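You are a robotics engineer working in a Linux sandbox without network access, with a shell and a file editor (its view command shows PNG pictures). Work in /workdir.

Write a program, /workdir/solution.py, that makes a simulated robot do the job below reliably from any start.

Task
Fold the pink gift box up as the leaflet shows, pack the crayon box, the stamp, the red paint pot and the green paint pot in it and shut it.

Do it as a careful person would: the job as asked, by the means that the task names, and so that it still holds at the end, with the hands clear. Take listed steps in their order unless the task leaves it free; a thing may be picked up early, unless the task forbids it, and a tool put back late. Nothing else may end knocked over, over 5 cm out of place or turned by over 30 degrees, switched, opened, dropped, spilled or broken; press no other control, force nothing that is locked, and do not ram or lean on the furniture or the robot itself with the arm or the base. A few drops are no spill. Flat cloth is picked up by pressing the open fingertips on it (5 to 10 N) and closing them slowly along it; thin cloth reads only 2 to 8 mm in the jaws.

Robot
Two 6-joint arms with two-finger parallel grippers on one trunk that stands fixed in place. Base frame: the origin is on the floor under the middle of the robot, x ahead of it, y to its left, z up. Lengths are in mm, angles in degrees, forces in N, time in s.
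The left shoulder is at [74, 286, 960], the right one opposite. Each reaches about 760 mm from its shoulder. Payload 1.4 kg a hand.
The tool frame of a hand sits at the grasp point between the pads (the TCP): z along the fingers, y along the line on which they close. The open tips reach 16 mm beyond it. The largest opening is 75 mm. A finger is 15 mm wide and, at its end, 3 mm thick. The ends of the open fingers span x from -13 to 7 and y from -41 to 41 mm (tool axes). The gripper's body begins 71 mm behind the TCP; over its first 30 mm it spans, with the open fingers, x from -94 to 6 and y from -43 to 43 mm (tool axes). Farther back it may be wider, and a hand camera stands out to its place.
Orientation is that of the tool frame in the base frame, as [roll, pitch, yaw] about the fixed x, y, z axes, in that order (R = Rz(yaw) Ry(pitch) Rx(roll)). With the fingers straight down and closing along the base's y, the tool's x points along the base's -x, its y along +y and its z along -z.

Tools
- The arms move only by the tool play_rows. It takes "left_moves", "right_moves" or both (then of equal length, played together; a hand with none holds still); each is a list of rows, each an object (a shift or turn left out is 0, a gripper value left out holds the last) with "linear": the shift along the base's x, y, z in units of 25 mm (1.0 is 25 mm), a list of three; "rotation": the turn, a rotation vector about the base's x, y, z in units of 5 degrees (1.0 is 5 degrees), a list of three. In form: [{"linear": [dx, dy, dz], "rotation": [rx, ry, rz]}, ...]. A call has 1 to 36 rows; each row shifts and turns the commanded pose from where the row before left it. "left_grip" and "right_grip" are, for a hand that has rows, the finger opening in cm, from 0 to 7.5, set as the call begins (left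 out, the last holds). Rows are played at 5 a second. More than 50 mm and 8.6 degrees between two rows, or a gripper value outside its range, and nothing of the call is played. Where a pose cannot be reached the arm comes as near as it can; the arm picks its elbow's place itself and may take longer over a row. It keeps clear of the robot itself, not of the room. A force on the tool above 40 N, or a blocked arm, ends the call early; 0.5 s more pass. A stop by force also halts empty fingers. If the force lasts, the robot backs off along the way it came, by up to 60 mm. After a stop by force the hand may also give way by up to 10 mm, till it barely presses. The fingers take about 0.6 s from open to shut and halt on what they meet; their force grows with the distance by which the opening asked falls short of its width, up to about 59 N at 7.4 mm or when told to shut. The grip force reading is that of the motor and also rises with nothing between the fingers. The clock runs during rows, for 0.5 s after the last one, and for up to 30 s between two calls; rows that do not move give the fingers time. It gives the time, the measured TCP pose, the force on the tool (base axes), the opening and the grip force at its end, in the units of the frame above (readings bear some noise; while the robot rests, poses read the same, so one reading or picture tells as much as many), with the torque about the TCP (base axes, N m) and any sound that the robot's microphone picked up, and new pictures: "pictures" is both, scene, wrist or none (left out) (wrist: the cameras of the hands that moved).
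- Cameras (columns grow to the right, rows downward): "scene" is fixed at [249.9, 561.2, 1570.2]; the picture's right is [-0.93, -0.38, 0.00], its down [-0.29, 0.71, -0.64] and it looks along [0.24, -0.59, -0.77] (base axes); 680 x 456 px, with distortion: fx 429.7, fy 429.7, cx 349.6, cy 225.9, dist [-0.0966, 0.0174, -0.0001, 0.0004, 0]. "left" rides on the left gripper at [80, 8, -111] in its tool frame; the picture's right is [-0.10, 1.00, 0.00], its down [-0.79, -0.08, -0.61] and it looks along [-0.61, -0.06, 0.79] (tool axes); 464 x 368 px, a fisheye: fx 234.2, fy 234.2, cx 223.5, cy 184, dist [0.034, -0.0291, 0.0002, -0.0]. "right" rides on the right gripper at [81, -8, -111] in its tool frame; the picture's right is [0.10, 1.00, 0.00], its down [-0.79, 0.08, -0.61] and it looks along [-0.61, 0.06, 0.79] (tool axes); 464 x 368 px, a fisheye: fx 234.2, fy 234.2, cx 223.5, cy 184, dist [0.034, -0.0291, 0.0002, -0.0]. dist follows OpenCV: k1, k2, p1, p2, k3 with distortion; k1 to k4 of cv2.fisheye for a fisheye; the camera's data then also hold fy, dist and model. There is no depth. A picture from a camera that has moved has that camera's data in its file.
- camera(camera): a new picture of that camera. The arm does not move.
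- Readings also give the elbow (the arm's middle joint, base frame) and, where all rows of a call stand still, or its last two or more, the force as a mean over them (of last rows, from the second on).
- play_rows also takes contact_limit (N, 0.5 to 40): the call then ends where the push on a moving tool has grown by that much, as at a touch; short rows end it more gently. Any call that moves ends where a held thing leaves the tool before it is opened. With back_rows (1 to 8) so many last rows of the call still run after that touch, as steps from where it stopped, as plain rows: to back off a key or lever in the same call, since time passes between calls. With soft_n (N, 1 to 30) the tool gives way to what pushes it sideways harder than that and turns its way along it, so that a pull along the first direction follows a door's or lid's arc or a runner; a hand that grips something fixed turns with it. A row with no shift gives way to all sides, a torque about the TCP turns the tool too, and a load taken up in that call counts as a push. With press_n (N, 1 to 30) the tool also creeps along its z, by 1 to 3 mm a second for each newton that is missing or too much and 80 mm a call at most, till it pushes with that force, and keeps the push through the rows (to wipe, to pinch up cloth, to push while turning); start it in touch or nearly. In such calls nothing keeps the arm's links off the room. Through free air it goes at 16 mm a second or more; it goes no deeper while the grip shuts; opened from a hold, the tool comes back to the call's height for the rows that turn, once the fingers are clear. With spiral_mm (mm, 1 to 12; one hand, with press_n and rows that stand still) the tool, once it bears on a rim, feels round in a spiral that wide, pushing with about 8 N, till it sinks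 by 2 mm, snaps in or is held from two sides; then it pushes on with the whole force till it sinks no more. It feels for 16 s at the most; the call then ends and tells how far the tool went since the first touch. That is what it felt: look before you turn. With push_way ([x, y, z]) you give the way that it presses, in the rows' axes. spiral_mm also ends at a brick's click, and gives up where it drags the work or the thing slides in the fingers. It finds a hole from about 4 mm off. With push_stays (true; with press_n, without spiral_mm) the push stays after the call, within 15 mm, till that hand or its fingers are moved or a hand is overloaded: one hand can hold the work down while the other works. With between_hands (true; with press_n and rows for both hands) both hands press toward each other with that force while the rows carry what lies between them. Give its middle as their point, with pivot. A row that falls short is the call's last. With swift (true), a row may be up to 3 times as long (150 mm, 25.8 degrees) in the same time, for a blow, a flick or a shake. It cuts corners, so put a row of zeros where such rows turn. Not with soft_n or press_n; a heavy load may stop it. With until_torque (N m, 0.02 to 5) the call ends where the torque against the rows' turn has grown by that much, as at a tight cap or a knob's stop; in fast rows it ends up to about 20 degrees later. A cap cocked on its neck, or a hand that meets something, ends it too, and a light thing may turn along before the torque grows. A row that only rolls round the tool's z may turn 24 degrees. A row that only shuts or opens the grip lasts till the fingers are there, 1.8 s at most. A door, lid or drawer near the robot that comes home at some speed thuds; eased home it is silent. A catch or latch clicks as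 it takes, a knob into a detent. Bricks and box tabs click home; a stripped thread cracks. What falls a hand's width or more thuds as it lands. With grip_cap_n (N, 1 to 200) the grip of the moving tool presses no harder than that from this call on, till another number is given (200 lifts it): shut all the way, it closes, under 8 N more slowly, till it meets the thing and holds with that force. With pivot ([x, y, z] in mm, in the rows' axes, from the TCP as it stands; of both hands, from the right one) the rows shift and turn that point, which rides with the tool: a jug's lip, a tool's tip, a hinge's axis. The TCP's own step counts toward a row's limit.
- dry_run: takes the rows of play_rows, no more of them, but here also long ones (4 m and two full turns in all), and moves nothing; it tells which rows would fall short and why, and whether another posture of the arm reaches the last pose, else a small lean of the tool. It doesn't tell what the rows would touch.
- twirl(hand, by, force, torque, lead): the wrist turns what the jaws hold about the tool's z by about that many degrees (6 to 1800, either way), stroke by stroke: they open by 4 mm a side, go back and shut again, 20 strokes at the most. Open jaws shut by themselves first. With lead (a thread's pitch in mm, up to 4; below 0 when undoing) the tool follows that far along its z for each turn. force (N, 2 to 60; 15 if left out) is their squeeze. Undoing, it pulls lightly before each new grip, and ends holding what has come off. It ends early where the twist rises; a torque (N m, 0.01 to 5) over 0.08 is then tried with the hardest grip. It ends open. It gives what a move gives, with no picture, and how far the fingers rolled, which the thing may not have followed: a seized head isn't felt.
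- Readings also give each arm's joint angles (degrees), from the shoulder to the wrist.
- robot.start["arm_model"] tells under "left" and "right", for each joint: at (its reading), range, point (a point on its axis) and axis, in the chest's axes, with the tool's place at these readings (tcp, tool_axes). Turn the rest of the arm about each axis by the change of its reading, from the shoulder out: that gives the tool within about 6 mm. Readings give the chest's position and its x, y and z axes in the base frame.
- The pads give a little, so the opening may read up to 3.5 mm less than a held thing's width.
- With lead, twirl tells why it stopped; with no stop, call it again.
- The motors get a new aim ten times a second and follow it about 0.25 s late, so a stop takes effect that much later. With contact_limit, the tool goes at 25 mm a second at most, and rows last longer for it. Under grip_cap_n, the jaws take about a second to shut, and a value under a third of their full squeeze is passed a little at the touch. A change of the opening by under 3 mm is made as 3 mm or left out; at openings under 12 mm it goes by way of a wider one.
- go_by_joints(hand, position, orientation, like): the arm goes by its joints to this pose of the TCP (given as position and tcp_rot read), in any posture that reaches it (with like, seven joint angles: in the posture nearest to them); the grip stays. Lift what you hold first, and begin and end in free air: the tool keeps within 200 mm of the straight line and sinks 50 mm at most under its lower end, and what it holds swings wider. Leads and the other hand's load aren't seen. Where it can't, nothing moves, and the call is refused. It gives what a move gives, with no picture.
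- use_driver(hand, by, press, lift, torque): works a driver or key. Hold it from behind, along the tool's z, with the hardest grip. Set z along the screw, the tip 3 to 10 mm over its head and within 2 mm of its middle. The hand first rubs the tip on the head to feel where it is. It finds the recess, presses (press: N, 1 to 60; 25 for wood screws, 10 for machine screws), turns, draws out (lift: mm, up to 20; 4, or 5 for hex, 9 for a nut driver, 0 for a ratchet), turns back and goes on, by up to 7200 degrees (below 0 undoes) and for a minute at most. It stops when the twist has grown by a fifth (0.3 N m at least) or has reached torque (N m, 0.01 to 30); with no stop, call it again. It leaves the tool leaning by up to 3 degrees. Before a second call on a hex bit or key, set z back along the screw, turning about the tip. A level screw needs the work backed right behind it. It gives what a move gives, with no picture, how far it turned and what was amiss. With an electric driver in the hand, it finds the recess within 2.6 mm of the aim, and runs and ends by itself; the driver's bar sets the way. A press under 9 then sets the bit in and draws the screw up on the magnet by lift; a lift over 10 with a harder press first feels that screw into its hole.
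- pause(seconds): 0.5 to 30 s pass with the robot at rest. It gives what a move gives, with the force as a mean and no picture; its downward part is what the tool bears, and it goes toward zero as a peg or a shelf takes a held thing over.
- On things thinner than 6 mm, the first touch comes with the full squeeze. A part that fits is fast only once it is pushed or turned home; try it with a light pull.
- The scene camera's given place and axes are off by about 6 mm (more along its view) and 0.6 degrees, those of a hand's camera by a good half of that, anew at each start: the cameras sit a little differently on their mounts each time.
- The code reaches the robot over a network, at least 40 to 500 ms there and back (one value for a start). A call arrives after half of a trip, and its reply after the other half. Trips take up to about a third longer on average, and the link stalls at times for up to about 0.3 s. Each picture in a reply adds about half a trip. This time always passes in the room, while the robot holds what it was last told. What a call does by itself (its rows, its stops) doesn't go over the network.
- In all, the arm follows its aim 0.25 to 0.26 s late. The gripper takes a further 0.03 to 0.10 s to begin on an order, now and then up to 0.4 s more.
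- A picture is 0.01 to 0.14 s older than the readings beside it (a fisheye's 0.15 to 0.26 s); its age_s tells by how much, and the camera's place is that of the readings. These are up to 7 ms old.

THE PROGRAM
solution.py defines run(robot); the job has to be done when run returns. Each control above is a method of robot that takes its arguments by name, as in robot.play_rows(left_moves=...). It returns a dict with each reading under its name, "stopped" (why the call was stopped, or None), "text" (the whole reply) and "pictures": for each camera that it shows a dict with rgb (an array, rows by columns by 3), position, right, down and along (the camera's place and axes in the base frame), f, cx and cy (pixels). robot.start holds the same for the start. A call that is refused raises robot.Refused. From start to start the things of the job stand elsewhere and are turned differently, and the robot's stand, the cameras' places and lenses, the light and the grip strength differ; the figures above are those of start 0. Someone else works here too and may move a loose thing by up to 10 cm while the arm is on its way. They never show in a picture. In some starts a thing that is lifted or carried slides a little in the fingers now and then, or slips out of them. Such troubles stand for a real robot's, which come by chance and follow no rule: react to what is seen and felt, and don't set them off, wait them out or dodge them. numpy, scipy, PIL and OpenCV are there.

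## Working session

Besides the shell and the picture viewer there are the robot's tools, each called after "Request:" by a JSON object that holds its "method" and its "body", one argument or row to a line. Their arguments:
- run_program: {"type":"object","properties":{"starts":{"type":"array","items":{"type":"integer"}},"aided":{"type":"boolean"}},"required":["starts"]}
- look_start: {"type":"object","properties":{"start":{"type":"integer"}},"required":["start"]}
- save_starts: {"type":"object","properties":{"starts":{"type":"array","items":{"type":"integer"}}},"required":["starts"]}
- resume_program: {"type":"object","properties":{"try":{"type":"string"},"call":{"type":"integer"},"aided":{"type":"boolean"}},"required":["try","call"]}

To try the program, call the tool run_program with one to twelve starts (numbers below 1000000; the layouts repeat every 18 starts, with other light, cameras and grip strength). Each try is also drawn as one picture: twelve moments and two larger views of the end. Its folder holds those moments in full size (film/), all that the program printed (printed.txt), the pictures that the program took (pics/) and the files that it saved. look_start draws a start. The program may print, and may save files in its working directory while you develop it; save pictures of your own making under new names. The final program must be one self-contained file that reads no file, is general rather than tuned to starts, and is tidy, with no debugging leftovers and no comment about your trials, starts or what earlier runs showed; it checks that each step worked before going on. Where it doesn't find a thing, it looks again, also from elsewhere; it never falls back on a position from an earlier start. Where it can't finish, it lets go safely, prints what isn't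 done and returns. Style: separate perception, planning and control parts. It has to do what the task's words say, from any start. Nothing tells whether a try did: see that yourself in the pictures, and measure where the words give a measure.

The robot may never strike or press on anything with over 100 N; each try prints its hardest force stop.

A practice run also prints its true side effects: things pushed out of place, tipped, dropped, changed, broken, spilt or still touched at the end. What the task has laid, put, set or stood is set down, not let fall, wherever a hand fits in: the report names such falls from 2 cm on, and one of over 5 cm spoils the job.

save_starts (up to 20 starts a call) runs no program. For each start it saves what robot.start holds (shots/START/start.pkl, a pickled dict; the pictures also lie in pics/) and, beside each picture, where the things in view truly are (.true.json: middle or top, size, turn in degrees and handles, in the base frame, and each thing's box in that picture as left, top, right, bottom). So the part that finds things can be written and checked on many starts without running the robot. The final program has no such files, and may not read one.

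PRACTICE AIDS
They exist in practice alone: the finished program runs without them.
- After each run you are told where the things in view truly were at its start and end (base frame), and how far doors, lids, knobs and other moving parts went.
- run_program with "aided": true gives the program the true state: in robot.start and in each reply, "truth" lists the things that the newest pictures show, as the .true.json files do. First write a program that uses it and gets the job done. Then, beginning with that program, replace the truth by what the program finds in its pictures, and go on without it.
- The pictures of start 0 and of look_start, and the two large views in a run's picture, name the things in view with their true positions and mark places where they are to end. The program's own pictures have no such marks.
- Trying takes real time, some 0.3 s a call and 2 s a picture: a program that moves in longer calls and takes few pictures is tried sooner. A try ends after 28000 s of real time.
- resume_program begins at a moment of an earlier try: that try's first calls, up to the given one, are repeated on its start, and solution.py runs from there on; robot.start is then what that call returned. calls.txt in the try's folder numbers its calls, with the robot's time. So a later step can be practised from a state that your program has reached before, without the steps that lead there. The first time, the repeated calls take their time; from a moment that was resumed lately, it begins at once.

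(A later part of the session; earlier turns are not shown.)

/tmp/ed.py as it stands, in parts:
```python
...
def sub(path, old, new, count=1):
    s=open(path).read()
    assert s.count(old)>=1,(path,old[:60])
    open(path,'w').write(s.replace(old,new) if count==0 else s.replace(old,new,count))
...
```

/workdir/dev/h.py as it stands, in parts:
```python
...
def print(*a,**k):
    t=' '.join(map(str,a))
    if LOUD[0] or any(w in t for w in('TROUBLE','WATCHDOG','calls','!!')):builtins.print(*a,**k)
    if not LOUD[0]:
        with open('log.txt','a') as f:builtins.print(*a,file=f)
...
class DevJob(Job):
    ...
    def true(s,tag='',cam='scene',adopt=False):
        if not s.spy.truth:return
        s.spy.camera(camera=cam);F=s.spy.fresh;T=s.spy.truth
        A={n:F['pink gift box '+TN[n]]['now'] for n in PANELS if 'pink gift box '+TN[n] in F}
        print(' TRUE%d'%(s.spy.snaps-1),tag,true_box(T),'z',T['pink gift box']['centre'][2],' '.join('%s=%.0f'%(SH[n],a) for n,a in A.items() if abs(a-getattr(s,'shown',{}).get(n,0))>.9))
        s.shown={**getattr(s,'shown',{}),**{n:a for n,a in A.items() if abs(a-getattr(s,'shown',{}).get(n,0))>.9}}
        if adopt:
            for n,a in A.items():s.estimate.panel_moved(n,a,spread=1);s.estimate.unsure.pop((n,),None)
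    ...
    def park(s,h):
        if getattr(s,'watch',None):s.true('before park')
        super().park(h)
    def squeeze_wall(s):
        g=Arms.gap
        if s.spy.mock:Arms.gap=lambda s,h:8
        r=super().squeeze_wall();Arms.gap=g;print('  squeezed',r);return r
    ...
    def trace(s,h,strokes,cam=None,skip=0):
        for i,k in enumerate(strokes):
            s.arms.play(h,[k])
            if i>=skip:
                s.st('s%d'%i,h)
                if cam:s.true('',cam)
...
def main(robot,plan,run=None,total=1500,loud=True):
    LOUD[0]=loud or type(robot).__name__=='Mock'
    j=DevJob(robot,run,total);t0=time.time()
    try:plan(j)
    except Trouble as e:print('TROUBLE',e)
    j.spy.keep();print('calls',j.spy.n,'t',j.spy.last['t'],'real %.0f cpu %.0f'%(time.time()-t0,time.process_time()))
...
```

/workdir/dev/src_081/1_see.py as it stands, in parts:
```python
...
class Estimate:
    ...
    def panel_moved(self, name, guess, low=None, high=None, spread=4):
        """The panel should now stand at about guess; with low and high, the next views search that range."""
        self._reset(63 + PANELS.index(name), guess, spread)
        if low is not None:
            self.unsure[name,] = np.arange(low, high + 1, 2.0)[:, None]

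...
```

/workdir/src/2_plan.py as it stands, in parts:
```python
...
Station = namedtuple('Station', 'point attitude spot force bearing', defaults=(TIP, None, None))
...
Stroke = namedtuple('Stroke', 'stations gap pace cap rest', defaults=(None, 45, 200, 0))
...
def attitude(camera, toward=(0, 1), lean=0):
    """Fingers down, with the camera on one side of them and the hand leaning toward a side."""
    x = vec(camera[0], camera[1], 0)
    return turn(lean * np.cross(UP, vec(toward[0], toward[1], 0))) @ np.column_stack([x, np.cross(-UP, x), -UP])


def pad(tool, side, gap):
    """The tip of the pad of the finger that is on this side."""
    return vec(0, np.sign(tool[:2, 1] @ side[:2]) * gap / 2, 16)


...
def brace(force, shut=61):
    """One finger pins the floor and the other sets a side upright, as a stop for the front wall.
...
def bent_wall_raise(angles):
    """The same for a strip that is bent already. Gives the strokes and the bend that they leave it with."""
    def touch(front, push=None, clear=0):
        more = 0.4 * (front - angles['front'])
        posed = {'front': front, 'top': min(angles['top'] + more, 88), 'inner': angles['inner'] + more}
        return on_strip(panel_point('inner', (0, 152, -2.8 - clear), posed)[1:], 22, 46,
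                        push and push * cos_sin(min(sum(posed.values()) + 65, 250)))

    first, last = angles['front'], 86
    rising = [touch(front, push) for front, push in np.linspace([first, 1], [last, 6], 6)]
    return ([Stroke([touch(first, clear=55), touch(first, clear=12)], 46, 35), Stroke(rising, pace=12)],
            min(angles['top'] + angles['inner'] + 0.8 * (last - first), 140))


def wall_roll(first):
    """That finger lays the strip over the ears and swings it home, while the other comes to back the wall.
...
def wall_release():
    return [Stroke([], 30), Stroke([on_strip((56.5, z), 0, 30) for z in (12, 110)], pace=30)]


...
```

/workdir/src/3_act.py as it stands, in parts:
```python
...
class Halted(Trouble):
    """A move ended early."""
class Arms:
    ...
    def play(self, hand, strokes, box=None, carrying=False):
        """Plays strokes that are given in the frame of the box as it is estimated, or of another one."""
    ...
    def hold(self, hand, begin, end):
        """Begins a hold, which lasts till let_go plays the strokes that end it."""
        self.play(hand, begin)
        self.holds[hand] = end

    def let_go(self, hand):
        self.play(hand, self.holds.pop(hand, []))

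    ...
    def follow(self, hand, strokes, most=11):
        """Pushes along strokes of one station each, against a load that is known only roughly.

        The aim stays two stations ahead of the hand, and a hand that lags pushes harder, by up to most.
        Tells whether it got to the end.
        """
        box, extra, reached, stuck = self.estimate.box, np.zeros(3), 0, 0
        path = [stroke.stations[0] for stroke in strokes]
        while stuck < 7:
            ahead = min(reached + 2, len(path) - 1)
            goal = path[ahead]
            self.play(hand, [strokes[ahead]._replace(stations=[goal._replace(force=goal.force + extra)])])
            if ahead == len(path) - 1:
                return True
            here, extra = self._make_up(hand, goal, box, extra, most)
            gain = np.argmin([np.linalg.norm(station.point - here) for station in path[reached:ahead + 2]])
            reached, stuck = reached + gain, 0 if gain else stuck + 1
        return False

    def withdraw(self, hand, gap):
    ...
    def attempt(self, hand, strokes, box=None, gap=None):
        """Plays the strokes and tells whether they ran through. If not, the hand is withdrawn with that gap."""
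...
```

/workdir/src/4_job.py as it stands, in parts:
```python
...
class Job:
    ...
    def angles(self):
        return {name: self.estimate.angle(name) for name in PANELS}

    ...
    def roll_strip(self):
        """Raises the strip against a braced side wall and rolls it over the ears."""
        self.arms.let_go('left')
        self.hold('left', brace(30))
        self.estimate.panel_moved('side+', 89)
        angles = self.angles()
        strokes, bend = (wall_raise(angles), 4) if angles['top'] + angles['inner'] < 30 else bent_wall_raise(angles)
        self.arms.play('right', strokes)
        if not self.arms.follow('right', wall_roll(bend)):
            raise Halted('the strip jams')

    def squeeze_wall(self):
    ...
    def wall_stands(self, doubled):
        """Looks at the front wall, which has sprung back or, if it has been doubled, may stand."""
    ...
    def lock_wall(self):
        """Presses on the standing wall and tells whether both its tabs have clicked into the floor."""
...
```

View /tmp/m.png

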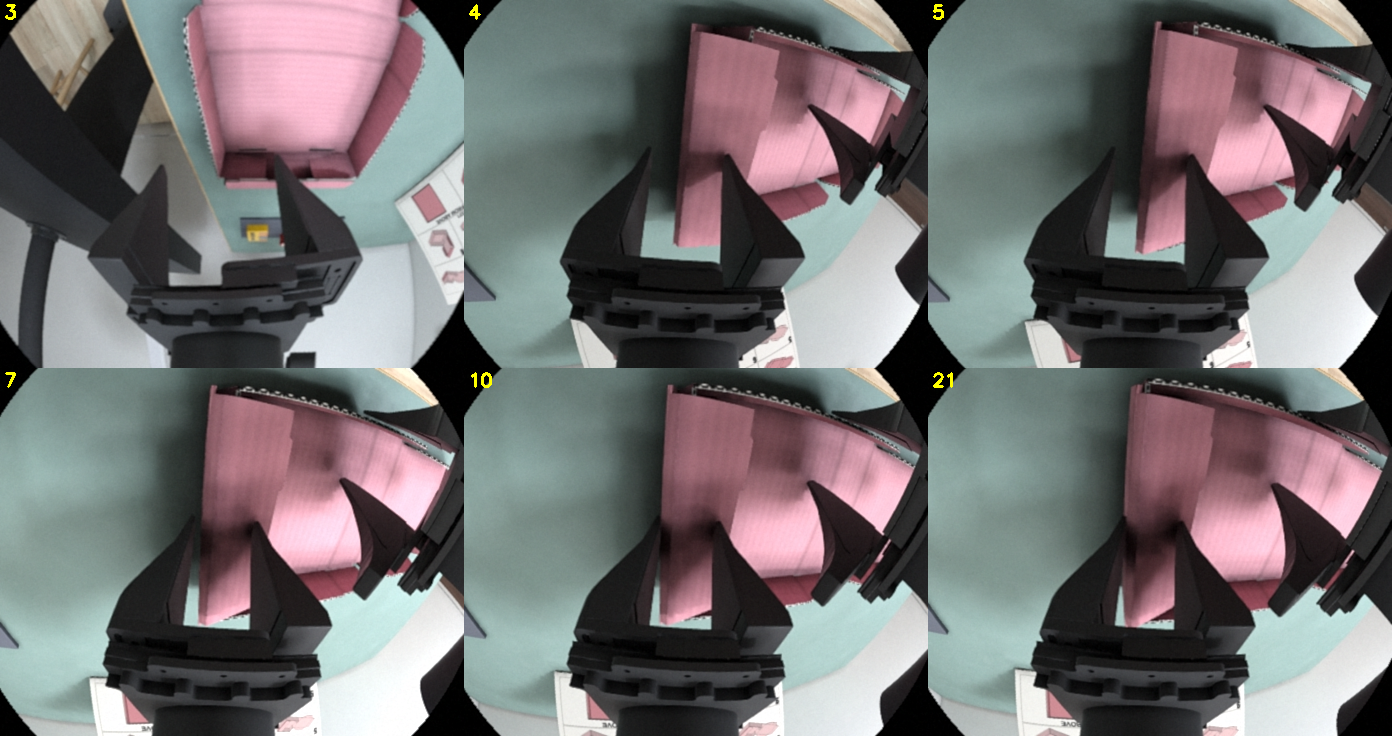

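```bash
cd /workdir; python - <<'E'
import sys;sys.path.insert(0,'/tmp')
from ed import *
sub('src/2_plan.py',"min(angles['top'] + angles['inner'] + 0.8 * (last - first), 140))","min(angles['top'] + angles['inner'] + 0.8 * (last - first), 100))")
sub('src/4_job.py',"""        if not self.arms.follow('right', wall_roll(bend)):
            raise Halted('the strip jams')
""","""        self.arms.follow('right', wall_roll(bend))
""")
sub('src/3_act.py',"""        The aim stays two stations ahead of the hand, and a hand that lags pushes harder, by up to most.
        Tells whether it got to the end.
""","""        The aim stays two stations ahead of the hand. A hand that lags pushes harder, by up to most, then gives up.
""")
sub('src/3_act.py',"""            if ahead == len(path) - 1:
                return True
""","""            if ahead == len(path) - 1:
                return
""")
sub('src/3_act.py',"""0 if gain else stuck + 1
        return False
""","""0 if gain else stuck + 1
""")
E
cat > solution.py <<'E'
import sys
sys.path.insert(0,'/workdir/dev')
from h import *
import h
def plan(j):
    A=j.arms;j.watch=None
    A.attempt('right',wall_release(),gap=30)
    print('stands',j.wall_stands(True));j.park('right');j.true('sprung')
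    A.let_go('left');j.hold('left',brace(30));j.estimate.panel_moved('side+',89)
    tool=attitude((1,0),(0,1),28)
    def backing(y,z,push=None,gap=62):return Station(vec(0,y,z),tool,pad(tool,vec(0,1),gap)-[3,0,0],push and vec(0,-push,0))
    A.play('right',[Stroke([backing(130,90),backing(122,35)],62,35)])
    j.trace('right',[Stroke([backing(y,35,p)],pace=12) for y,p in((100,2),(88,4),(78,6),(77,9))],'right')
    j.trace('right',[Stroke([backing(77,40,6,40)],40,10),Stroke([backing(77,40,6,26)],26,10)],'right')
    j.watch=('right',1)
    A.follow('right',wall_roll(100));j.watch=None
    print(j.squeeze_wall())
    if j.wall_stands(True):print('locked',j.lock_wall())
    j.true('end')
def run(robot):main(robot,plan,'081_start117',700,True)
E
timeout 60 python3 dev/mock2.py 9 2>&1 | tail -2
```

```text
calls 48 t 58.79999999999998 real 0 cpu 1
MOCK DONE
```

Request:
{"method": "resume_program", "body": {
  "try": "081_start117",
  "call": 350,
  "aided": true
}}

```text
start 117: the program ran to its end; ended at 630 s after 95 calls; force stops 0; side effects: none; picture: runs/084_start117/film.png
truly, at the start (base frame, mm): pink gift box middle [484.0, 127.0, 741.0], turned 172.0 degrees; crayon box middle [339.0, -297.0, 757.0], turned 91.0 degrees; pink gift box inside top [484.0, 125.0, 743.0], turned 172.0 degrees; stamp middle [504.0, -302.0, 758.0], turned 82.0 degrees; red paint pot middle [420.0, -337.0, 763.0], turned 68.0 degrees; green paint pot middle [423.0, -261.0, 763.0], turned 108.0 degrees; pink gift box right back ear middle [362.0, 45.0, 741.0], turned to 0.0 degrees (shut 90.0, open 0.0); pink gift box right side middle [376.0, 143.0, 741.0], turned to 0.0 degrees (shut 90.0, open 0.0); goods board middle [424.0, -299.0, 744.0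], turned 88.0 degrees; pink gift box right lid wing middle [358.0, -53.0, 741.0], turned to 0.0 degrees (shut 90.0, open 0.0); pink gift box lid flap middle [443.0, -153.0, 741.0], turned to 0.0 degrees (shut 90.0, open 0.0); pink gift box back wall middle [470.0, 29.0, 741.0], turned to -0.0 degrees (shut 90.0, open 0.0); pink gift box right front ear middle [390.0, 243.0, 741.0], turned to -0.0 degrees (shut 90.0, open 0.0); pink gift box lid middle [456.0, -64.0, 741.0], turned to 0.0 degrees (shut 90.0, open 0.0); pink gift box front wall middle [498.0, 225.0, 741.0], turned to -0.0 degrees (shut 90.0, open 0.0); pink gift box wall top middle [502.0, 251.0, 741.0], turned to -0.0 degrees (shut 90.0, open 0.0)
truly, at the end (base frame, mm): pink gift box middle [378.0, 116.0, 742.0], turned -2.0 degrees; crayon box middle [339.0, -297.0, 757.0], turned 91.0 degrees; pink gift box inside top [378.0, 117.0, 743.0], turned -2.0 degrees; stamp middle [504.0, -302.0, 758.0], turned 82.0 degrees; red paint pot middle [420.0, -337.0, 763.0], turned 68.0 degrees; green paint pot middle [423.0, -261.0, 763.0], turned 108.0 degrees; pink gift box inner wall middle [375.0, 35.0, 788.0], turned to 68.0 degrees (shut 90.0, open 0.0); pink gift box wall top middle [374.0, 13.0, 781.0], turned to 47.8 degrees (shut 90.0, open 0.0); pink gift box front wall middle [375.0, 26.0, 760.0], turned to 53.1 degrees (shut 90.0, open 0.0); pink gift box left front ear middle [315.0, 42.0, 766.0], turned to 84.2 degrees (shut 90.0, open 0.0); pink gift box right front ear middle [435.0, 37.0, 766.0], turned to 84.1 degrees (shut 90.0, open 0.0); pink gift box left side middle [290.0, 119.0, 764.0], turned to 85.6 degrees (shut 90.0, open 0.0); pink gift box right side middle [467.0, 112.0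, 764.0], turned to 85.6 degrees (shut 90.0, open 0.0); pink gift box lid middle [387.0, 309.0, 741.0], turned to -0.0 degrees (shut 90.0, open 0.0); pink gift box left lid wing middle [305.0, 315.0, 759.0], turned to 92.0 degrees (shut 90.0, open 0.0); pink gift box right lid wing middle [468.0, 308.0, 759.0], turned to 90.9 degrees (shut 90.0, open 0.0)
truly, parts that move: pink gift box right back ear turns from 90 (shut) to 0 (open) degrees: 0 at the start, 0 to 0.4 on the way, 0.4 at the end; pink gift box right side turns from 90 (shut) to 0 (open) degrees: 0 at the start, 0 to 89.6 on the way, 85.6 at the end; pink gift box right lid wing turns from 90 (shut) to 0 (open) degrees: 0 at the start, 0 to 90.9 on the way, 90.9 at the end; pink gift box lid flap turns from 90 (shut) to 0 (open) degrees: 0 at the start, 0 to 59.3 on the way, 59.3 at the end; pink gift box back wall turns from 90 (shut) to 0 (open) degrees: -0 at the start, -0 to 0.7 on the way, 0 at the end; pink gift box right front ear turns from 90 (shut) to 0 (open) degrees: -0 at the start, -0 to 95.5 on the way, 84.1 at the end; pink gift box lid turns from 90 (shut) to 0 (open) degrees: 0 at the start, -0.1 to 0 on the way, -0 at the end; pink gift box front wall turns from 90 (shut) to 0 (open) degrees: -0 at the start, -0 to 91 on the way, 53.1 at the end
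 [-3. 56. 42.] lag [  3.  -4. -28.] F [ 0. -3.] gap 25 gf 1
   f r [-3. 55. 41.] lag [  3.  -3. -30.] F [ -2.2 -10.3] gap 25 gf 0
   f r [-2. 55. 40.] lag [  2.  -3. -29.] F [ -3.8 -16.5] gap 25 gf 1
   f r [-2. 55. 40.] lag [  2.  -3. -29.] F [ -3.8 -16.5] gap 25 gf 1
   wall_seat r tip [-0.3 66.1 44.6] lean [0.8 2.3] F [-6.8 -4.8 12.1] gap 6.1 gf 53.1 t569
 TRUE17 wall_seat [ 381.  125. -180.] z 741.0 front=90 top=47 inner=123 s-=88 s+=88 fe-=90 fe+=90
   f r [-3. 58. 45.] lag [  3.   5. -31.] F [ 0. -3.] gap 14 gf 0
   f r [-3. 57. 43.] lag [  3.   6. -32.] F [ -1.2 -10.5] gap 14 gf 1
   f r [-2. 57. 42.] lag [  2.   6. -31.] F [ -2.2 -16.8] gap 14 gf 1
   f r [-2. 57. 42.] lag [  2.   6. -31.] F [ -2.1 -16.8] gap 14 gf 0
   wall_seat r tip [ 0.6 65.4 42. ] lean [0.7 2. ] F [ 4.3  6.2 25.4] gap 7.7 gf 45.3 t586
 TRUE18 wall_seat [ 381.  125. -180.] z 741.0 top=50 inner=105 s-=86 s+=86 fe-=92 fe+=92
   >> 66 stopped in row 7 (right hand): the arm was blocked; the commanded pose is now the measured one
   f r [-1. 60. 44.] lag [  1.   3. -30.] F [ 0. -3.] gap 14 gf 2
   f r [-1. 60. 42.] lag [  1.   3. -31.] F [ -1.2 -10.3] gap 14 gf 2
   f r [-0. 59. 41.] lag [  0.   4. -30.] F [ -2.2 -16.8] gap 14 gf 3
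   f r [ 0. 60. 41.] lag [ -0.   3. -30.] F [ -2.1 -16.8] gap 14 gf 2
   wall_seat r tip [ 2.8 67.6 40.6] lean [0.4 0.3] F [-0.4  4.3 29.7] gap 7.7 gf 46.5 t600
 TRUE19 wall_seat [ 379.  123. -181.] z 741.0 top=48 inner=109
   >> 75 stopped in row 7 (right hand): the arm was blocked; the commanded pose is now the measured one
   f r [ 0. 64. 43.] lag [ -0.  -1. -29.] F [ 0. -3.] gap 14 gf 1
   f r [ 1. 63. 42.] lag [ -1.  -0. -31.] F [ -1.6 -10.4] gap 14 gf 2
   f r [ 1. 63. 40.] lag [ -1.   0. -29.] F [ -2.8 -16.7] gap 14 gf 2
   f r [ 1. 63. 40.] lag [ -1.   0. -29.] F [ -2.7 -16.7] gap 14 gf 3
   wall_seat r tip [ 4.1 71.1 40.7] lean [ 0.  -0.5] F [-2.6  1.  31.9] gap 7.5 gf 46.5 t614
 TRUE20 wall_seat [ 379.  119. -182.] z 741.0 inner=110
   >> 84 stopped in row 7 (right hand): the arm was blocked; the commanded pose is now the measured one
   wall_release r tip [ 4.4 75.2 45.7] lean [-0.7 -0.4] F [-1.   0.9  4.3] gap 6.1 gf 48.8 t618
 TRUE21 wall_release [ 378.  116. -182.] z 741.0 top=49 inner=122 s-=88 s+=88 fe-=90 fe+=90
  squeezed True
True
 see22 t630 r ok 0.70 [-13.2   8.3  -0.3] front 48/53 top 55/48 inner 56/68 s+ 91/86 
 TRUE23 end [ 378.  116. -182.] z 742.0 front=53 top=48 inner=68 s-=86 s+=86 fe-=84 fe+=84
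calls 95 t 629.5 real 316 cpu 2
```

```bash
cd /workdir; head -44 runs/084_start117/printed.txt | cut -c1-130
```

```text
restored 0.1
   wall_release r tip [ 6.3 74.7  4. ] lean [-0.5 -0.7] F [8.8 7.8 0.4] gap 8.3 gf 50.5 t512
 TRUE0 wall_release [ 377.  130. -181.] z 742.0 
 see1 t525 r ok 0.76 [-14.4   9.4  -0.3] front 47/52 top 55/52 inner 54/60 s+ 88/83 
stands False
 TRUE2 sprung [ 381.  121. -181.] z 742.0 flap=59 s-=83 s+=83
 see3 t533 l ok 0.85 [-14.    4.7  -0.2] front 46/52 inner 51/60 s+ 88/83 
   s0 r tip [ 1.9 69.7 56.3] lean [ 0.3 29.3] F [-5.  -1.3  0. ] gap 61.7 gf 0.1 t543
 TRUE4  [ 380.  121. -181.] z 741.0 front=61 top=51 inner=58 s+=85 fe-=84 fe+=85
   s1 r tip [ 2.8 49.6 62.8] lean [-0.1 30.9] F [3.6 5.8 2.2] gap 61.7 gf 0.0 t544
 TRUE5  [ 380.  121. -181.] z 741.0 front=88 top=48 inner=56 fe-=92 fe+=90
   s2 r tip [ 2.5 46.  62.9] lean [-0.5 30.7] F [ 5.6 11.1  3.2] gap 62.1 gf 2.3 t546
 TRUE6  [ 380.  121. -181.] z 741.0 front=91 fe-=96 fe+=98
   s3 r tip [ 2.5 44.3 63.4] lean [-0.4 30.4] F [ 8.  16.   2.1] gap 62.2 gf 3.2 t547
 TRUE7  [ 380.  122. -181.] z 741.0 
   s0 r tip [ 1.  51.7 58. ] lean [ 0.2 29.6] F [-4.1  1.6  2.2] gap 40.5 gf 1.7 t549
 TRUE8  [ 380.  124. -180.] z 741.0 
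   s1 r tip [ 0.5 57.4 54.8] lean [ 0.1 29.9] F [-3.   2.6  2.2] gap 26.7 gf 1.6 t550
 TRUE9  [ 381.  125. -180.] z 741.0 
   f r [-3. 51. 50.] lag [  3.  -1. -10.] F [-1.  -9.9] gap 36 gf 0
 TRUE10  [ 381.  125. -180.] z 741.0 front=70 inner=60 fe-=86 fe+=87
   f r [-3. 51. 49.] lag [ 3. -1. -9.] F [ -2.4 -12.7] gap 36 gf 0
 TRUE11  [ 381.  125. -180.] z 741.0 top=49
   f r [-3. 51. 49.] lag [ 3. -1. -9.] F [ -3.7 -15.3] gap 36 gf 0
 TRUE12  [ 381.  125. -180.] z 741.0 
   f r [-2. 51. 49.] lag [ 2. -1. -8.] F [ -4.9 -17.7] gap 36 gf 0
 TRUE13  [ 381.  125. -180.] z 741.0 
   f r [-2. 51. 48.] lag [ 2. -1. -8.] F [ -5.9 -19.7] gap 36 gf 0
 TRUE14  [ 381.  125. -180.] z 741.0 top=50
   f r [-2. 51. 48.] lag [ 2. -1. -8.] F [ -5.8 -19.8] gap 36 gf 0
 TRUE15  [ 381.  125. -180.] z 741.0 front=68 s-=84
   f r [-2. 51. 48.] lag [ 2. -1. -8.] F [ -5.8 -19.8] gap 36 gf 0
 TRUE16  [ 381.  125. -180.] z 741.0 
   f r [-3. 56. 42.] lag [  3.  -4. -28.] F [ 0. -3.] gap 25 gf 1
   f r [-3. 55. 41.] lag [  3.  -3. -30.] F [ -2.2 -10.3] gap 25 gf 0
   f r [-2. 55. 40.] lag [  2.  -3. -29.] F [ -3.8 -16.5] gap 25 gf 1
   f r [-2. 55. 40.] lag [  2.  -3. -29.] F [ -3.8 -16.5] gap 25 gf 1
   wall_seat r tip [-0.3 66.1 44.6] lean [0.8 2.3] F [-6.8 -4.8 12.1] gap 6.1 gf 53.1 t569
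 TRUE17 wall_seat [ 381.  125. -180.] z 741.0 front=90 top=47 inner=123 s-=88 s+=88 fe-=90 fe+=90
   f r [-3. 58. 45.] lag [  3.   5. -31.] F [ 0. -3.] gap 14 gf 0
   f r [-3. 57. 43.] lag [  3.   6. -32.] F [ -1.2 -10.5] gap 14 gf 1
   f r [-2. 57. 42.] lag [  2.   6. -31.] F [ -2.2 -16.8] gap 14 gf 1
   f r [-2. 57. 42.] lag [  2.   6. -31.] F [ -2.1 -16.8] gap 14 gf 0
   wall_seat r tip [ 0.6 65.4 42. ] lean [0.7 2. ] F [ 4.3  6.2 25.4] gap 7.7 gf 45.3 t586
```

```bash
cd /workdir; wc -l src/*.py
```

```text
  284 src/0_head.py
  413 src/1_see.py
  470 src/2_plan.py
  196 src/3_act.py
  472 src/4_job.py
 1835 total
```

```bash
cd /workdir; cat src/4_job.py
```

```text
# ======================================================================================
# The job: each step is played, looked at and repeated where it fell short
# ======================================================================================

# The flat blank is sought all over the left hand's part of the table: middle, angles, reach and swing.
BLANK_SEARCH = vec(430, 210, 0), np.zeros(len(PANELS)), 200, 48


def tries_until(done, most, trouble):
    """Counts off the tries at something, till it is done."""
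    for count in range(most):
        if done():
            return
        yield count
    if not done():
        raise Trouble(trouble)


class Job:
    def __init__(self, robot):
        self.estimate = Estimate()
        self.arms = Arms(robot, self.estimate)
        self.press = 27.5
        self.places = {}
        self.seen = {}

    # ---- Looking

    def angles(self):
        return {name: self.estimate.angle(name) for name in PANELS}

    def glance(self, hand):
        self.arms.settle(hand)
        return self.estimate.absorb(self.arms.picture(hand), hand, self.arms.joints(hand), self.arms.gap(hand))

    def view_from(self, hand, station):
        self.arms.attempt(hand, [Stroke([station], 75, rest=1)])
        return self.glance(hand)

    def look(self, hand, target=(0, 0), height=120):
        """Updates the estimate from where the hand is and, as long as that does not show enough, from elsewhere."""
        shown = self.glance(hand)
        for station in viewpoints(vec(*target), hand, self.estimate.box, height)[:4]:
            if not shown or self.estimate.unsure:
                shown |= self.view_from(hand, station)
        self.estimate.unsure.clear()
        if not shown:
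            raise Trouble('the box was not found')

    def approach(self, hand, plan):
        """Goes to where a plan begins, looks from there, and gives the plan as it then stands."""
        first = plan()[0]
        self.arms.play(hand, [first._replace(stations=first.stations[:1], rest=1)])
        self.estimate.box_moved(3)
        self.glance(hand)
        return plan()

    def learn_arm(self, hand, target):
        """Views of the box in several postures tell the arm's errors. Gives how many of them showed it."""
        box, shown = self.estimate.box, 0
        to_shoulder = rot_z(-box[2]) @ (shoulder(hand) - placed(Station(vec(*target, 0), np.eye(3)), box)[0])
        heading = np.degrees(np.arctan2(to_shoulder[1], to_shoulder[0]))
        for roll, lean, height in ((80, 0, 130), (0, -20, 100), (-80, 20, 90), (0, 0, 80)):
            camera = cos_sin(heading + roll)
            station = Station(vec(*(target - 30 * camera), height), attitude(camera, cos_sin(heading + 90), lean))
            if joint_margin(placed(station, box), hand) > 9:
                shown += self.view_from(hand, station)
        return shown

    def find_box(self):
        self.arms.play('right', overhead(300, -330, 190), BASE_FRAME)
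        for aside in (None, (300, 480, 200), (320, -20, 200)):
            if aside:
                self.arms.play('left', overhead(*aside), BASE_FRAME)
            scene = self.arms.picture('scene')
            self.places = box_places(table_edge(scene))
            _, rough = search_box(scene, *BLANK_SEARCH)
            self.estimate.box_moved(15 if aside else 0, rough)
            self.glance('left')
            if self.learn_arm('left', vec(-30, -40)) >= 2:
                return
        raise Trouble('the box was not found')

    # ---- Holding and sliding the box

    def park(self, hand):
        self.arms.play(hand, overhead(0, -170, 130, 0) if hand == 'left' else overhead(40, 330, 150, 0))

    def hold(self, hand, plan):
        self.arms.hold(hand, self.approach(hand, lambda: plan[0]), plan[1])

    def clear_of_trunk(self):
        """Drags a blank that lies too near for the hand to get at its near side."""
        for _ in range(3):
            box = self.estimate.box
            if box[0] > 385:
                return
            shift = vec(410 - box[0], 0, 0)
            self.arms.attempt('left', drag(box, shift), BASE_FRAME, 75)
            self.estimate.box_moved(15, box + shift)
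            self.look('left')

    def slide_box(self, hand, grips, goals):
        """Takes the box by a raised wall, with the handiest of these grips, and slides it through these places."""
        for _ in range(3):
            grip = max(grips, key=lambda grip: least_margin([Stroke(slide_path(grip, self.estimate.box, goals))],
                                                            hand, BASE_FRAME))

            def above():
                return within_reach(grip._replace(point=grip.point + 70 * UP), hand, self.estimate.box)

            self.arms.play(hand, self.approach(hand, lambda: [Stroke([above()], 36), Stroke([grip], pace=25),
                                                              Stroke([], 0, cap=22)]))
            with suppress(Halted):
                self.arms.play(hand, [Stroke(slide_path(grip, self.estimate.box, goals), pace=40, cap=22, rest=1)],
                               BASE_FRAME)
            self.estimate.box_moved(8, gripped_box(grip, self.arms.station(hand, BASE_FRAME), goals[-1]))
            self.arms.play(hand, [Stroke([], 36), Stroke([above()], pace=40, rest=1)])
            self.look(hand)
            if (abs(self.estimate.box - goals[-1]) < [25, 25, 10]).all():
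                return
            goals = [goal for goal in goals[:-1] if goal[2] < self.estimate.box[2]] + goals[-1:]
        raise Trouble('the box could not be slid')

    def slide_by_side(self, name, goals):
        self.slide_box('left', [wall_grip(name, self.estimate.angle(name), side, 17) for side in (-1, 1)], goals)

    # ---- Folding

    def pinch(self, name, end):
        """One round of pinching a panel up. Tells whether it was overfolded, and None if the hand was halted."""
        def plan():
            return max((pinch_round(name, self.estimate.angle(name), end, side, self.press) for side in (-1, 1)),
                       key=lambda choice: least_margin(choice[0][:1], 'left', self.estimate.box))

        if self.estimate.angle(name) < 6:
            self.approach('left', lambda: plan()[0])
        angle, (strokes, overfolds) = self.estimate.angle(name), plan()
        if not self.arms.attempt('left', strokes, gap=75):
            self.press, overfolds = max(self.press - 1.5, 23), False
        self.estimate.box_moved(3)
        self.estimate.panel_moved(name, 0.69 * end - 30 if overfolds else angle + 14, angle - 8, 105)
        for ear in (other for other in PANELS if HINGES[other][0] == name and 'ear' in other and overfolds):
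            self.estimate.panel_moved(ear, self.estimate.angle(ear), spread=3)
        self.look('left', HINGES[name][1])
        return overfolds

    def crease(self, name, wanted, end, ease=4):
        """Folds a panel over, in rounds, till it springs back to no less than the wanted angle."""
        for _ in tries_until(lambda: self.estimate.angle(name) >= wanted, 14, f'the {name} does not stay up'):
            if self.pinch(name, end):
                wanted -= ease

    def fold_near_side(self):
        self.clear_of_trunk()
        self.crease('side-', 84, 163, 2)

    def fold_near_wing(self):
        clear = vec(self.places['wing'][0][0], min(self.estimate.box[1] + 60, 380), 0)
        self.slide_by_side('side-', [clear] + self.places['wing'])
        self.crease('wing-', 86, 171, 1.5)

    def turn_box(self):
        self.slide_by_side('side-', self.places['turn'])

    def fold_other_side(self):
        self.crease('side+', 82, 163, 2)
        self.crease('wing+', 86, 171, 1.5)
        self.crease('flap', 50, 114)
        self.slide_by_side('side+', self.places['front'])

    def tuck_ear(self, hand, name, wanted):
        side = HINGES[name][0]
        for tries in range(4):
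            if self.estimate.angle(name) > wanted - 3 * tries:
                return
            self.arms.attempt(hand, self.approach(
                hand, lambda: ear_fold(name, self.estimate.angle(side), self.estimate.angle(name))), gap=45)
            self.estimate.box_moved(3)
            self.estimate.panel_moved(side, self.estimate.angle(side), spread=2)
            self.estimate.panel_moved(name, min(wanted + 4, 90), -4, 104)
            self.look(hand, (0, np.sign(HINGES[name][1][1]) * 140))
        if self.estimate.angle(name) < 69:
            raise Trouble(f'the {name} does not stay in')

    def lift_strip(self):
        for tries in tries_until(lambda: strip_edge(self.angles())[1] > 36, 7, 'the front strip could not be lifted'):
            force = min(8 + 2.5 * tries, 14)
            self.arms.attempt('right', self.approach('right', lambda: strip_lift(self.angles(), force)), gap=60)
            self.estimate.panel_moved('top', self.estimate.angle('top') + 3)
            self.estimate.panel_moved('front', 30, -2, 60)
            self.look('right', (0, 150))

    def fold_front_ears(self):
        self.park('left')
        self.learn_arm('right', vec(10, 150))
        self.park('right')
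        self.pinch('top', 0)
        self.hold('left', hold_down((0, -30), attitude((1, 0), (0, -1), 25), 30))
        for mark in '-+':
            self.tuck_ear('right', 'front ear' + mark, 78)
        self.lift_strip()

    def roll_strip(self):
        """Raises the strip against a braced side wall and rolls it over the ears."""
        self.arms.let_go('left')
        self.hold('left', brace(30))
        self.estimate.panel_moved('side+', 89)
        angles = self.angles()
        strokes, bend = (wall_raise(angles), 4) if angles['top'] + angles['inner'] < 30 else bent_wall_raise(angles)
        self.arms.play('right', strokes)
        self.arms.follow('right', wall_roll(bend))

    def squeeze_wall(self):
        """Grips the wall and drags its tabs down, anew till one clicks. Tells whether the wall got doubled."""
        doubled = False
        for _ in range(4):
            gap = 14 if doubled else 25
            self.arms.play('right', [Stroke([], gap)])
            self.arms.steer('right', [astride_wall(z, gap) for z in (14, 11, 11, 11)], np.zeros(3), 14)
            self.arms.play('right', wall_squeeze(gap))
            doubled = self.arms.gap('right') < 12
            if doubled:
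                with suppress(Halted):
                    self.arms.play('right', wall_seat())
                if self.arms.clicks:
                    break
        self.arms.attempt('right', wall_release(), gap=30)
        return doubled

    def wall_stands(self, doubled):
        """Looks at the front wall, which has sprung back or, if it has been doubled, may stand."""
        self.arms.let_go('left')
        self.park('left')
        inners = (62, 56, 66) if doubled else (40, 48, 56, 63, 32, 23, 14, 3)
        sprung = [(front, top, inner) for front in range(52, 32, -4) for top in (57, 50, 43, 36, 26, 8)
                  for inner in inners]
        self.estimate.panels_moved(('front', 'top', 'inner'), [(90, 76, 103), (89, 84, 95)] * doubled + sprung)
        for name in ('side-', 'side+', 'front ear-', 'front ear+'):
            self.estimate.panel_moved(name, self.estimate.angle(name))
        self.estimate.box_moved(3)
        self.look('right', (0, 120))
        return self.estimate.angle('front') > 75

    def lock_wall(self):
        """Presses on the standing wall and tells whether both its tabs have clicked into the floor."""
        for force in (22, 29):
            self.arms.attempt('right', self.approach('right', lambda: wall_press(force)), gap=70)
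            if self.arms.clicks >= 2:
                for name in ('front', 'top', 'inner', 'side-', 'side+', 'front ear-', 'front ear+'):
                    self.estimate.panel_moved(name, 89.5, spread=1)
                return True
        return False

    def fold_front_wall(self):
        standing = doubled = False
        for _ in range(5):
            try:
                if standing:
                    self.arms.play('right', [Stroke([on_strip((56.5, z), 0, 30) for z in (90, 55, 25)], 30, 25)])
                else:
                    self.roll_strip()
                doubled |= self.squeeze_wall()
            except Halted:
                self.arms.withdraw('right', 50)
            standing = self.wall_stands(doubled)
            if standing:
                if self.lock_wall():
                    return
                standing = self.wall_stands(doubled)
            self.park('right')
        raise Trouble('the front wall does not lock')

    def lid_slope(self):
        return self.estimate.angle('back') + self.estimate.angle('lid')

    def lift_lid(self):
        """Lifts the lid off the table, so that a finger gets under it."""
        for _ in tries_until(lambda: self.lid_slope() > 8, 4, 'the lid could not be lifted'):
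            self.arms.attempt('left', self.approach('left', lambda: lid_lift(self.angles())), gap=60)
            self.estimate.panel_moved('back', 11, -2, 40)
            self.look('left', (0, -200))

    def raise_back_wall(self):
        """Folds the back ears in and the back wall up. It springs halfway back, which leaves the box open to pack."""
        self.slide_box('right', [Station(vec(0, 73, 20), attitude((1, 0)))], self.places['pack'])
        for wanted in (85, 91, 94):
            self.hold('right', hold_down((0, 12), attitude((1, 0), (0, 1), 35), 22))
            for mark in '-+':
                self.tuck_ear('left', 'back ear' + mark, wanted)
            self.lift_lid()
            slope = max(self.lid_slope() - 0.2 * self.estimate.angle('lid'), 15)
            self.arms.attempt('left', lid_approach(slope, 0) + lid_push(slope, 126, 0) + lid_push(126, 60, 0, 0)
                              + [Stroke([on_lid(60, 0, clear=50)])])
            self.arms.let_go('right')
            self.estimate.box_moved(3)
            raised = [(back, lid) for back in (50, 46, 54, 42, 58) for lid in range(13, 46, 6)]
            self.estimate.panels_moved(('back', 'lid'), raised + [(4, lid) for lid in range(4, 60, 3)])
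            self.look('right', (0, 30))
            if self.estimate.angle('back') > 30:
                return
        raise Trouble('the back wall jams under its ears')

    # ---- Packing

    def spot(self, name, near, reach):
        """Notes all things that the right hand's camera shows. Gives this one, upright or toppled, or None."""
        self.arms.settle('right')
        view = self.estimate.locate(self.arms.picture('right'), 'right', self.arms.joints('right'))
        found = {other: find_good(view, good, vec(*near[:2], BOARD), 330) for other, good in GOODS.items()}
        found[name] = find_good(view, GOODS[name], near, reach) or found[name]
        if not found[name] and name in TOPPLED:
            found[name] = find_good(view, TOPPLED[name], near, 330)
        for other, rough in found.items():
            if rough:
                level = CARD if (abs(in_box(rough.place, self.estimate.box)) < [86, 76]).all() else BOARD
                self.seen[other] = find_good(view, rough.good, vec(*rough.place[:2], level), 20) or rough
        return found[name] and self.seen[name]

    def search(self, name):
        """Finds a thing, from one place after another."""
        box = self.estimate.box
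        lookouts = [(400, -220), (box[0] + 20, box[1] - 50), (480, -330), (300, -330), (470, -120), (380, -480)]
        for x, y in lookouts:
            self.arms.attempt('right', overhead(x, y, 130), BASE_FRAME)
            found = self.spot(name, vec(x, y, BOARD), 330)
            if found:
                return found
        raise Trouble(f'the {name} was not found')

    def choose_grasp(self, name, headings):
        others = [thing for other, thing in self.seen.items() if other != name]
        return best_grasp(self.seen[name], headings, others, self.estimate.box,
                          lambda strokes: self.arms.margin('right', strokes, BASE_FRAME))

    def pack(self, name):
        """Goes over a thing, takes it if a look from there shows it as expected, and looks where it has got to.

        What has slipped is taken anew and set down, even if it has fallen into its place.
        """
        thing, slipped = self.seen.get(name) or self.search(name), False
        for _ in tries_until(lambda: is_packed(thing, self.estimate.box) and not slipped, 10,
                             f'the {name} could not be packed'):
            heading, tool = self.choose_grasp(name, thing.yaw + np.arange(0, 360, thing.good.period or 30))
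            self.arms.attempt('right', pick_up(thing.good, thing.place, tool)[:1], BASE_FRAME)
            found = self.spot(name, thing.place, 40)
            turned = wrap(found.yaw - thing.yaw, thing.good.period) if found and thing.good.period else 0
            if found and np.linalg.norm(found.place - thing.place) < 25 and abs(turned) < 20:
                good, place, _ = found
                _, tool = self.choose_grasp(name, [heading + turned])
                slipped = not self.carry(good, pick_up(good, place - UP * 4 * slipped, tool))
                found = self.spot(name, place if slipped else vec(*on_table(good.place, self.estimate.box), CARD), 40)
            thing = found or self.search(name)

    def carry(self, good, picking):
        """Takes a thing and sets it in the box. False if it was missed or lost on the way."""
        try:
            self.arms.play('right', picking[:3], BASE_FRAME)
            laying, leaving = put_down(good, self.estimate.box, min(self.arms.gap('right'), good.width + 10))
            for strokes, frame in ((picking[3:], BASE_FRAME), (laying[:1], None), (laying[1:], None)):
                if self.arms.gap('right') < good.width / 2:
                    raise Halted('nothing is held')
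                self.arms.play('right', strokes, frame, carrying=True)
        except Halted:
            self.arms.withdraw('right', good.width + 16)
            return False
        self.arms.play('right', leaving)
        self.estimate.box_moved(4)
        self.look('right', (0, 30))
        return True

    def pack_goods(self):
        """Packs one thing after another, and again those that a last look does not show in the box."""
        def missing():
            return [name for name in GOODS
                    if name not in self.seen or not is_packed(self.seen[name], self.estimate.box)]

        for _ in tries_until(lambda: not missing(), 3, 'a thing does not stay in the box'):
            for name in missing():
                self.pack(name)

    # ---- Shutting

    def lower_lid(self):
        """The left hand pushes the lid nearly shut while the right one keeps the box from sliding."""
        slope = min(self.lid_slope() - 8, 130)
        self.arms.play('right', [Stroke([fence(110, 130), fence(95, 40)], 0, 35), Stroke([fence(79, 38)], pace=15)])
        self.arms.play('left', lid_approach(slope, LID_GAP) + lid_push(slope, TUCK_SLOPE - 3, LID_GAP))
        self.arms.steer('left', [astride_lid(y, TUCK_SLOPE, push, 2.3) for y, push in ((-22, 1), (-16, 2), (-16, 2))],
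                        np.zeros(3), 3)
        self.arms.play('right', [Stroke([fence(102, 42), shoehorn(104)], pace=20, rest=1)])
        self.estimate.box_moved(4)
        self.estimate.panel_moved('back', 87, spread=2)
        self.estimate.panel_moved('lid', TUCK_SLOPE - 87, 58, 94)
        self.glance('right')

    def tuck_flap(self, depth):
        """The right hand bends the flap in to this Y, and the left one, which backs the box, lowers the lid."""
        def left_y():
            return self.arms.station('left', self.estimate.box, astride_lid(0, 180, 0, 0).spot).point[1]

        y, left_extra, right_extra = left_y(), np.zeros(3), np.zeros(3)
        for reach, slope, push in flap_tuck(depth):
            left_extra = self.arms.steer('left', [astride_lid(y, slope, 1 + 0.5 * push, 2.3 + 0.6 * push)], left_extra)
            right_extra = self.arms.steer('right', [shoehorn(reach + left_y() - y, push)], right_extra)
        self.arms.play('right', [Stroke([shoehorn(depth + 6), shoehorn(100)], pace=12)])
        self.arms.play('left', lid_press(y))

    def lid_is_shut(self):
        """Looks at the lid, which has sprung back, stands ajar or lies shut."""
        sprung = [(back, lid, 62) for back in (54, 48, 60) for lid in (55, 50, 60, 45, 40, 32, 24, 14)]
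        hooked = [(85, lid, 62) for lid in range(50, 82, 4)] + [(86, lid, 86) for lid in range(80, 99, 3)]
        self.estimate.panels_moved(('back', 'lid', 'flap'), sprung + hooked)
        self.estimate.box_moved(8)
        self.look('right', (0, 120), 150)
        return self.lid_slope() > 175

    def shut_lid(self):
        """Only the flap's spring holds the lid, so the flap is bent no farther than it takes to get it in."""
        for depth in (65.5, 64, 62, 60):
            try:
                self.lower_lid()
                self.tuck_flap(depth)
            except Halted:
                self.arms.withdraw('left', LID_GAP)
                self.arms.withdraw('right', 0)
            self.park('left')
            self.arms.play('right', [Stroke([Station(vec(0, 130, 150), attitude((1, 0), (0, 1), 10))], 75, rest=1)])
            if self.lid_is_shut():
                return
        raise Trouble('the lid does not stay shut')

    # ---- The whole

    def stand_clear(self):
        for hand in HANDS:
            with suppress(Halted):
                self.arms.let_go(hand)
            self.arms.withdraw(hand, 75)

    def carry_out(self, step):
        """Does a step. If a hand is halted on the way, both stand clear, the box is looked for and it starts anew."""
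        for _ in range(2):
            with suppress(Halted):
                return step()
            self.stand_clear()
            self.estimate.box_moved(20)
            self.look('left')
        return step()

    def steps(self):
        return [('finding the box', self.find_box), ('the near side wall', self.fold_near_side),
                ('the near lid wing', self.fold_near_wing), ('turning the box', self.turn_box),
                ('the other side wall, lid wing and the flap', self.fold_other_side),
                ('the front ears', self.fold_front_ears), ('the front wall', self.fold_front_wall),
                ('the back wall', self.raise_back_wall), ('packing', self.pack_goods),
                ('shutting the lid', self.shut_lid)]


def run(robot):
    job = Job(robot)
    steps = job.steps()
    try:
        while steps:
            job.carry_out(steps[0][1])
            del steps[0]
        print('The box is folded, packed and shut.')
    except Trouble as trouble:
        print(f'Stopped because {trouble}. Not done: {"; ".join(name for name, _ in steps)}.')
    job.stand_clear()
```

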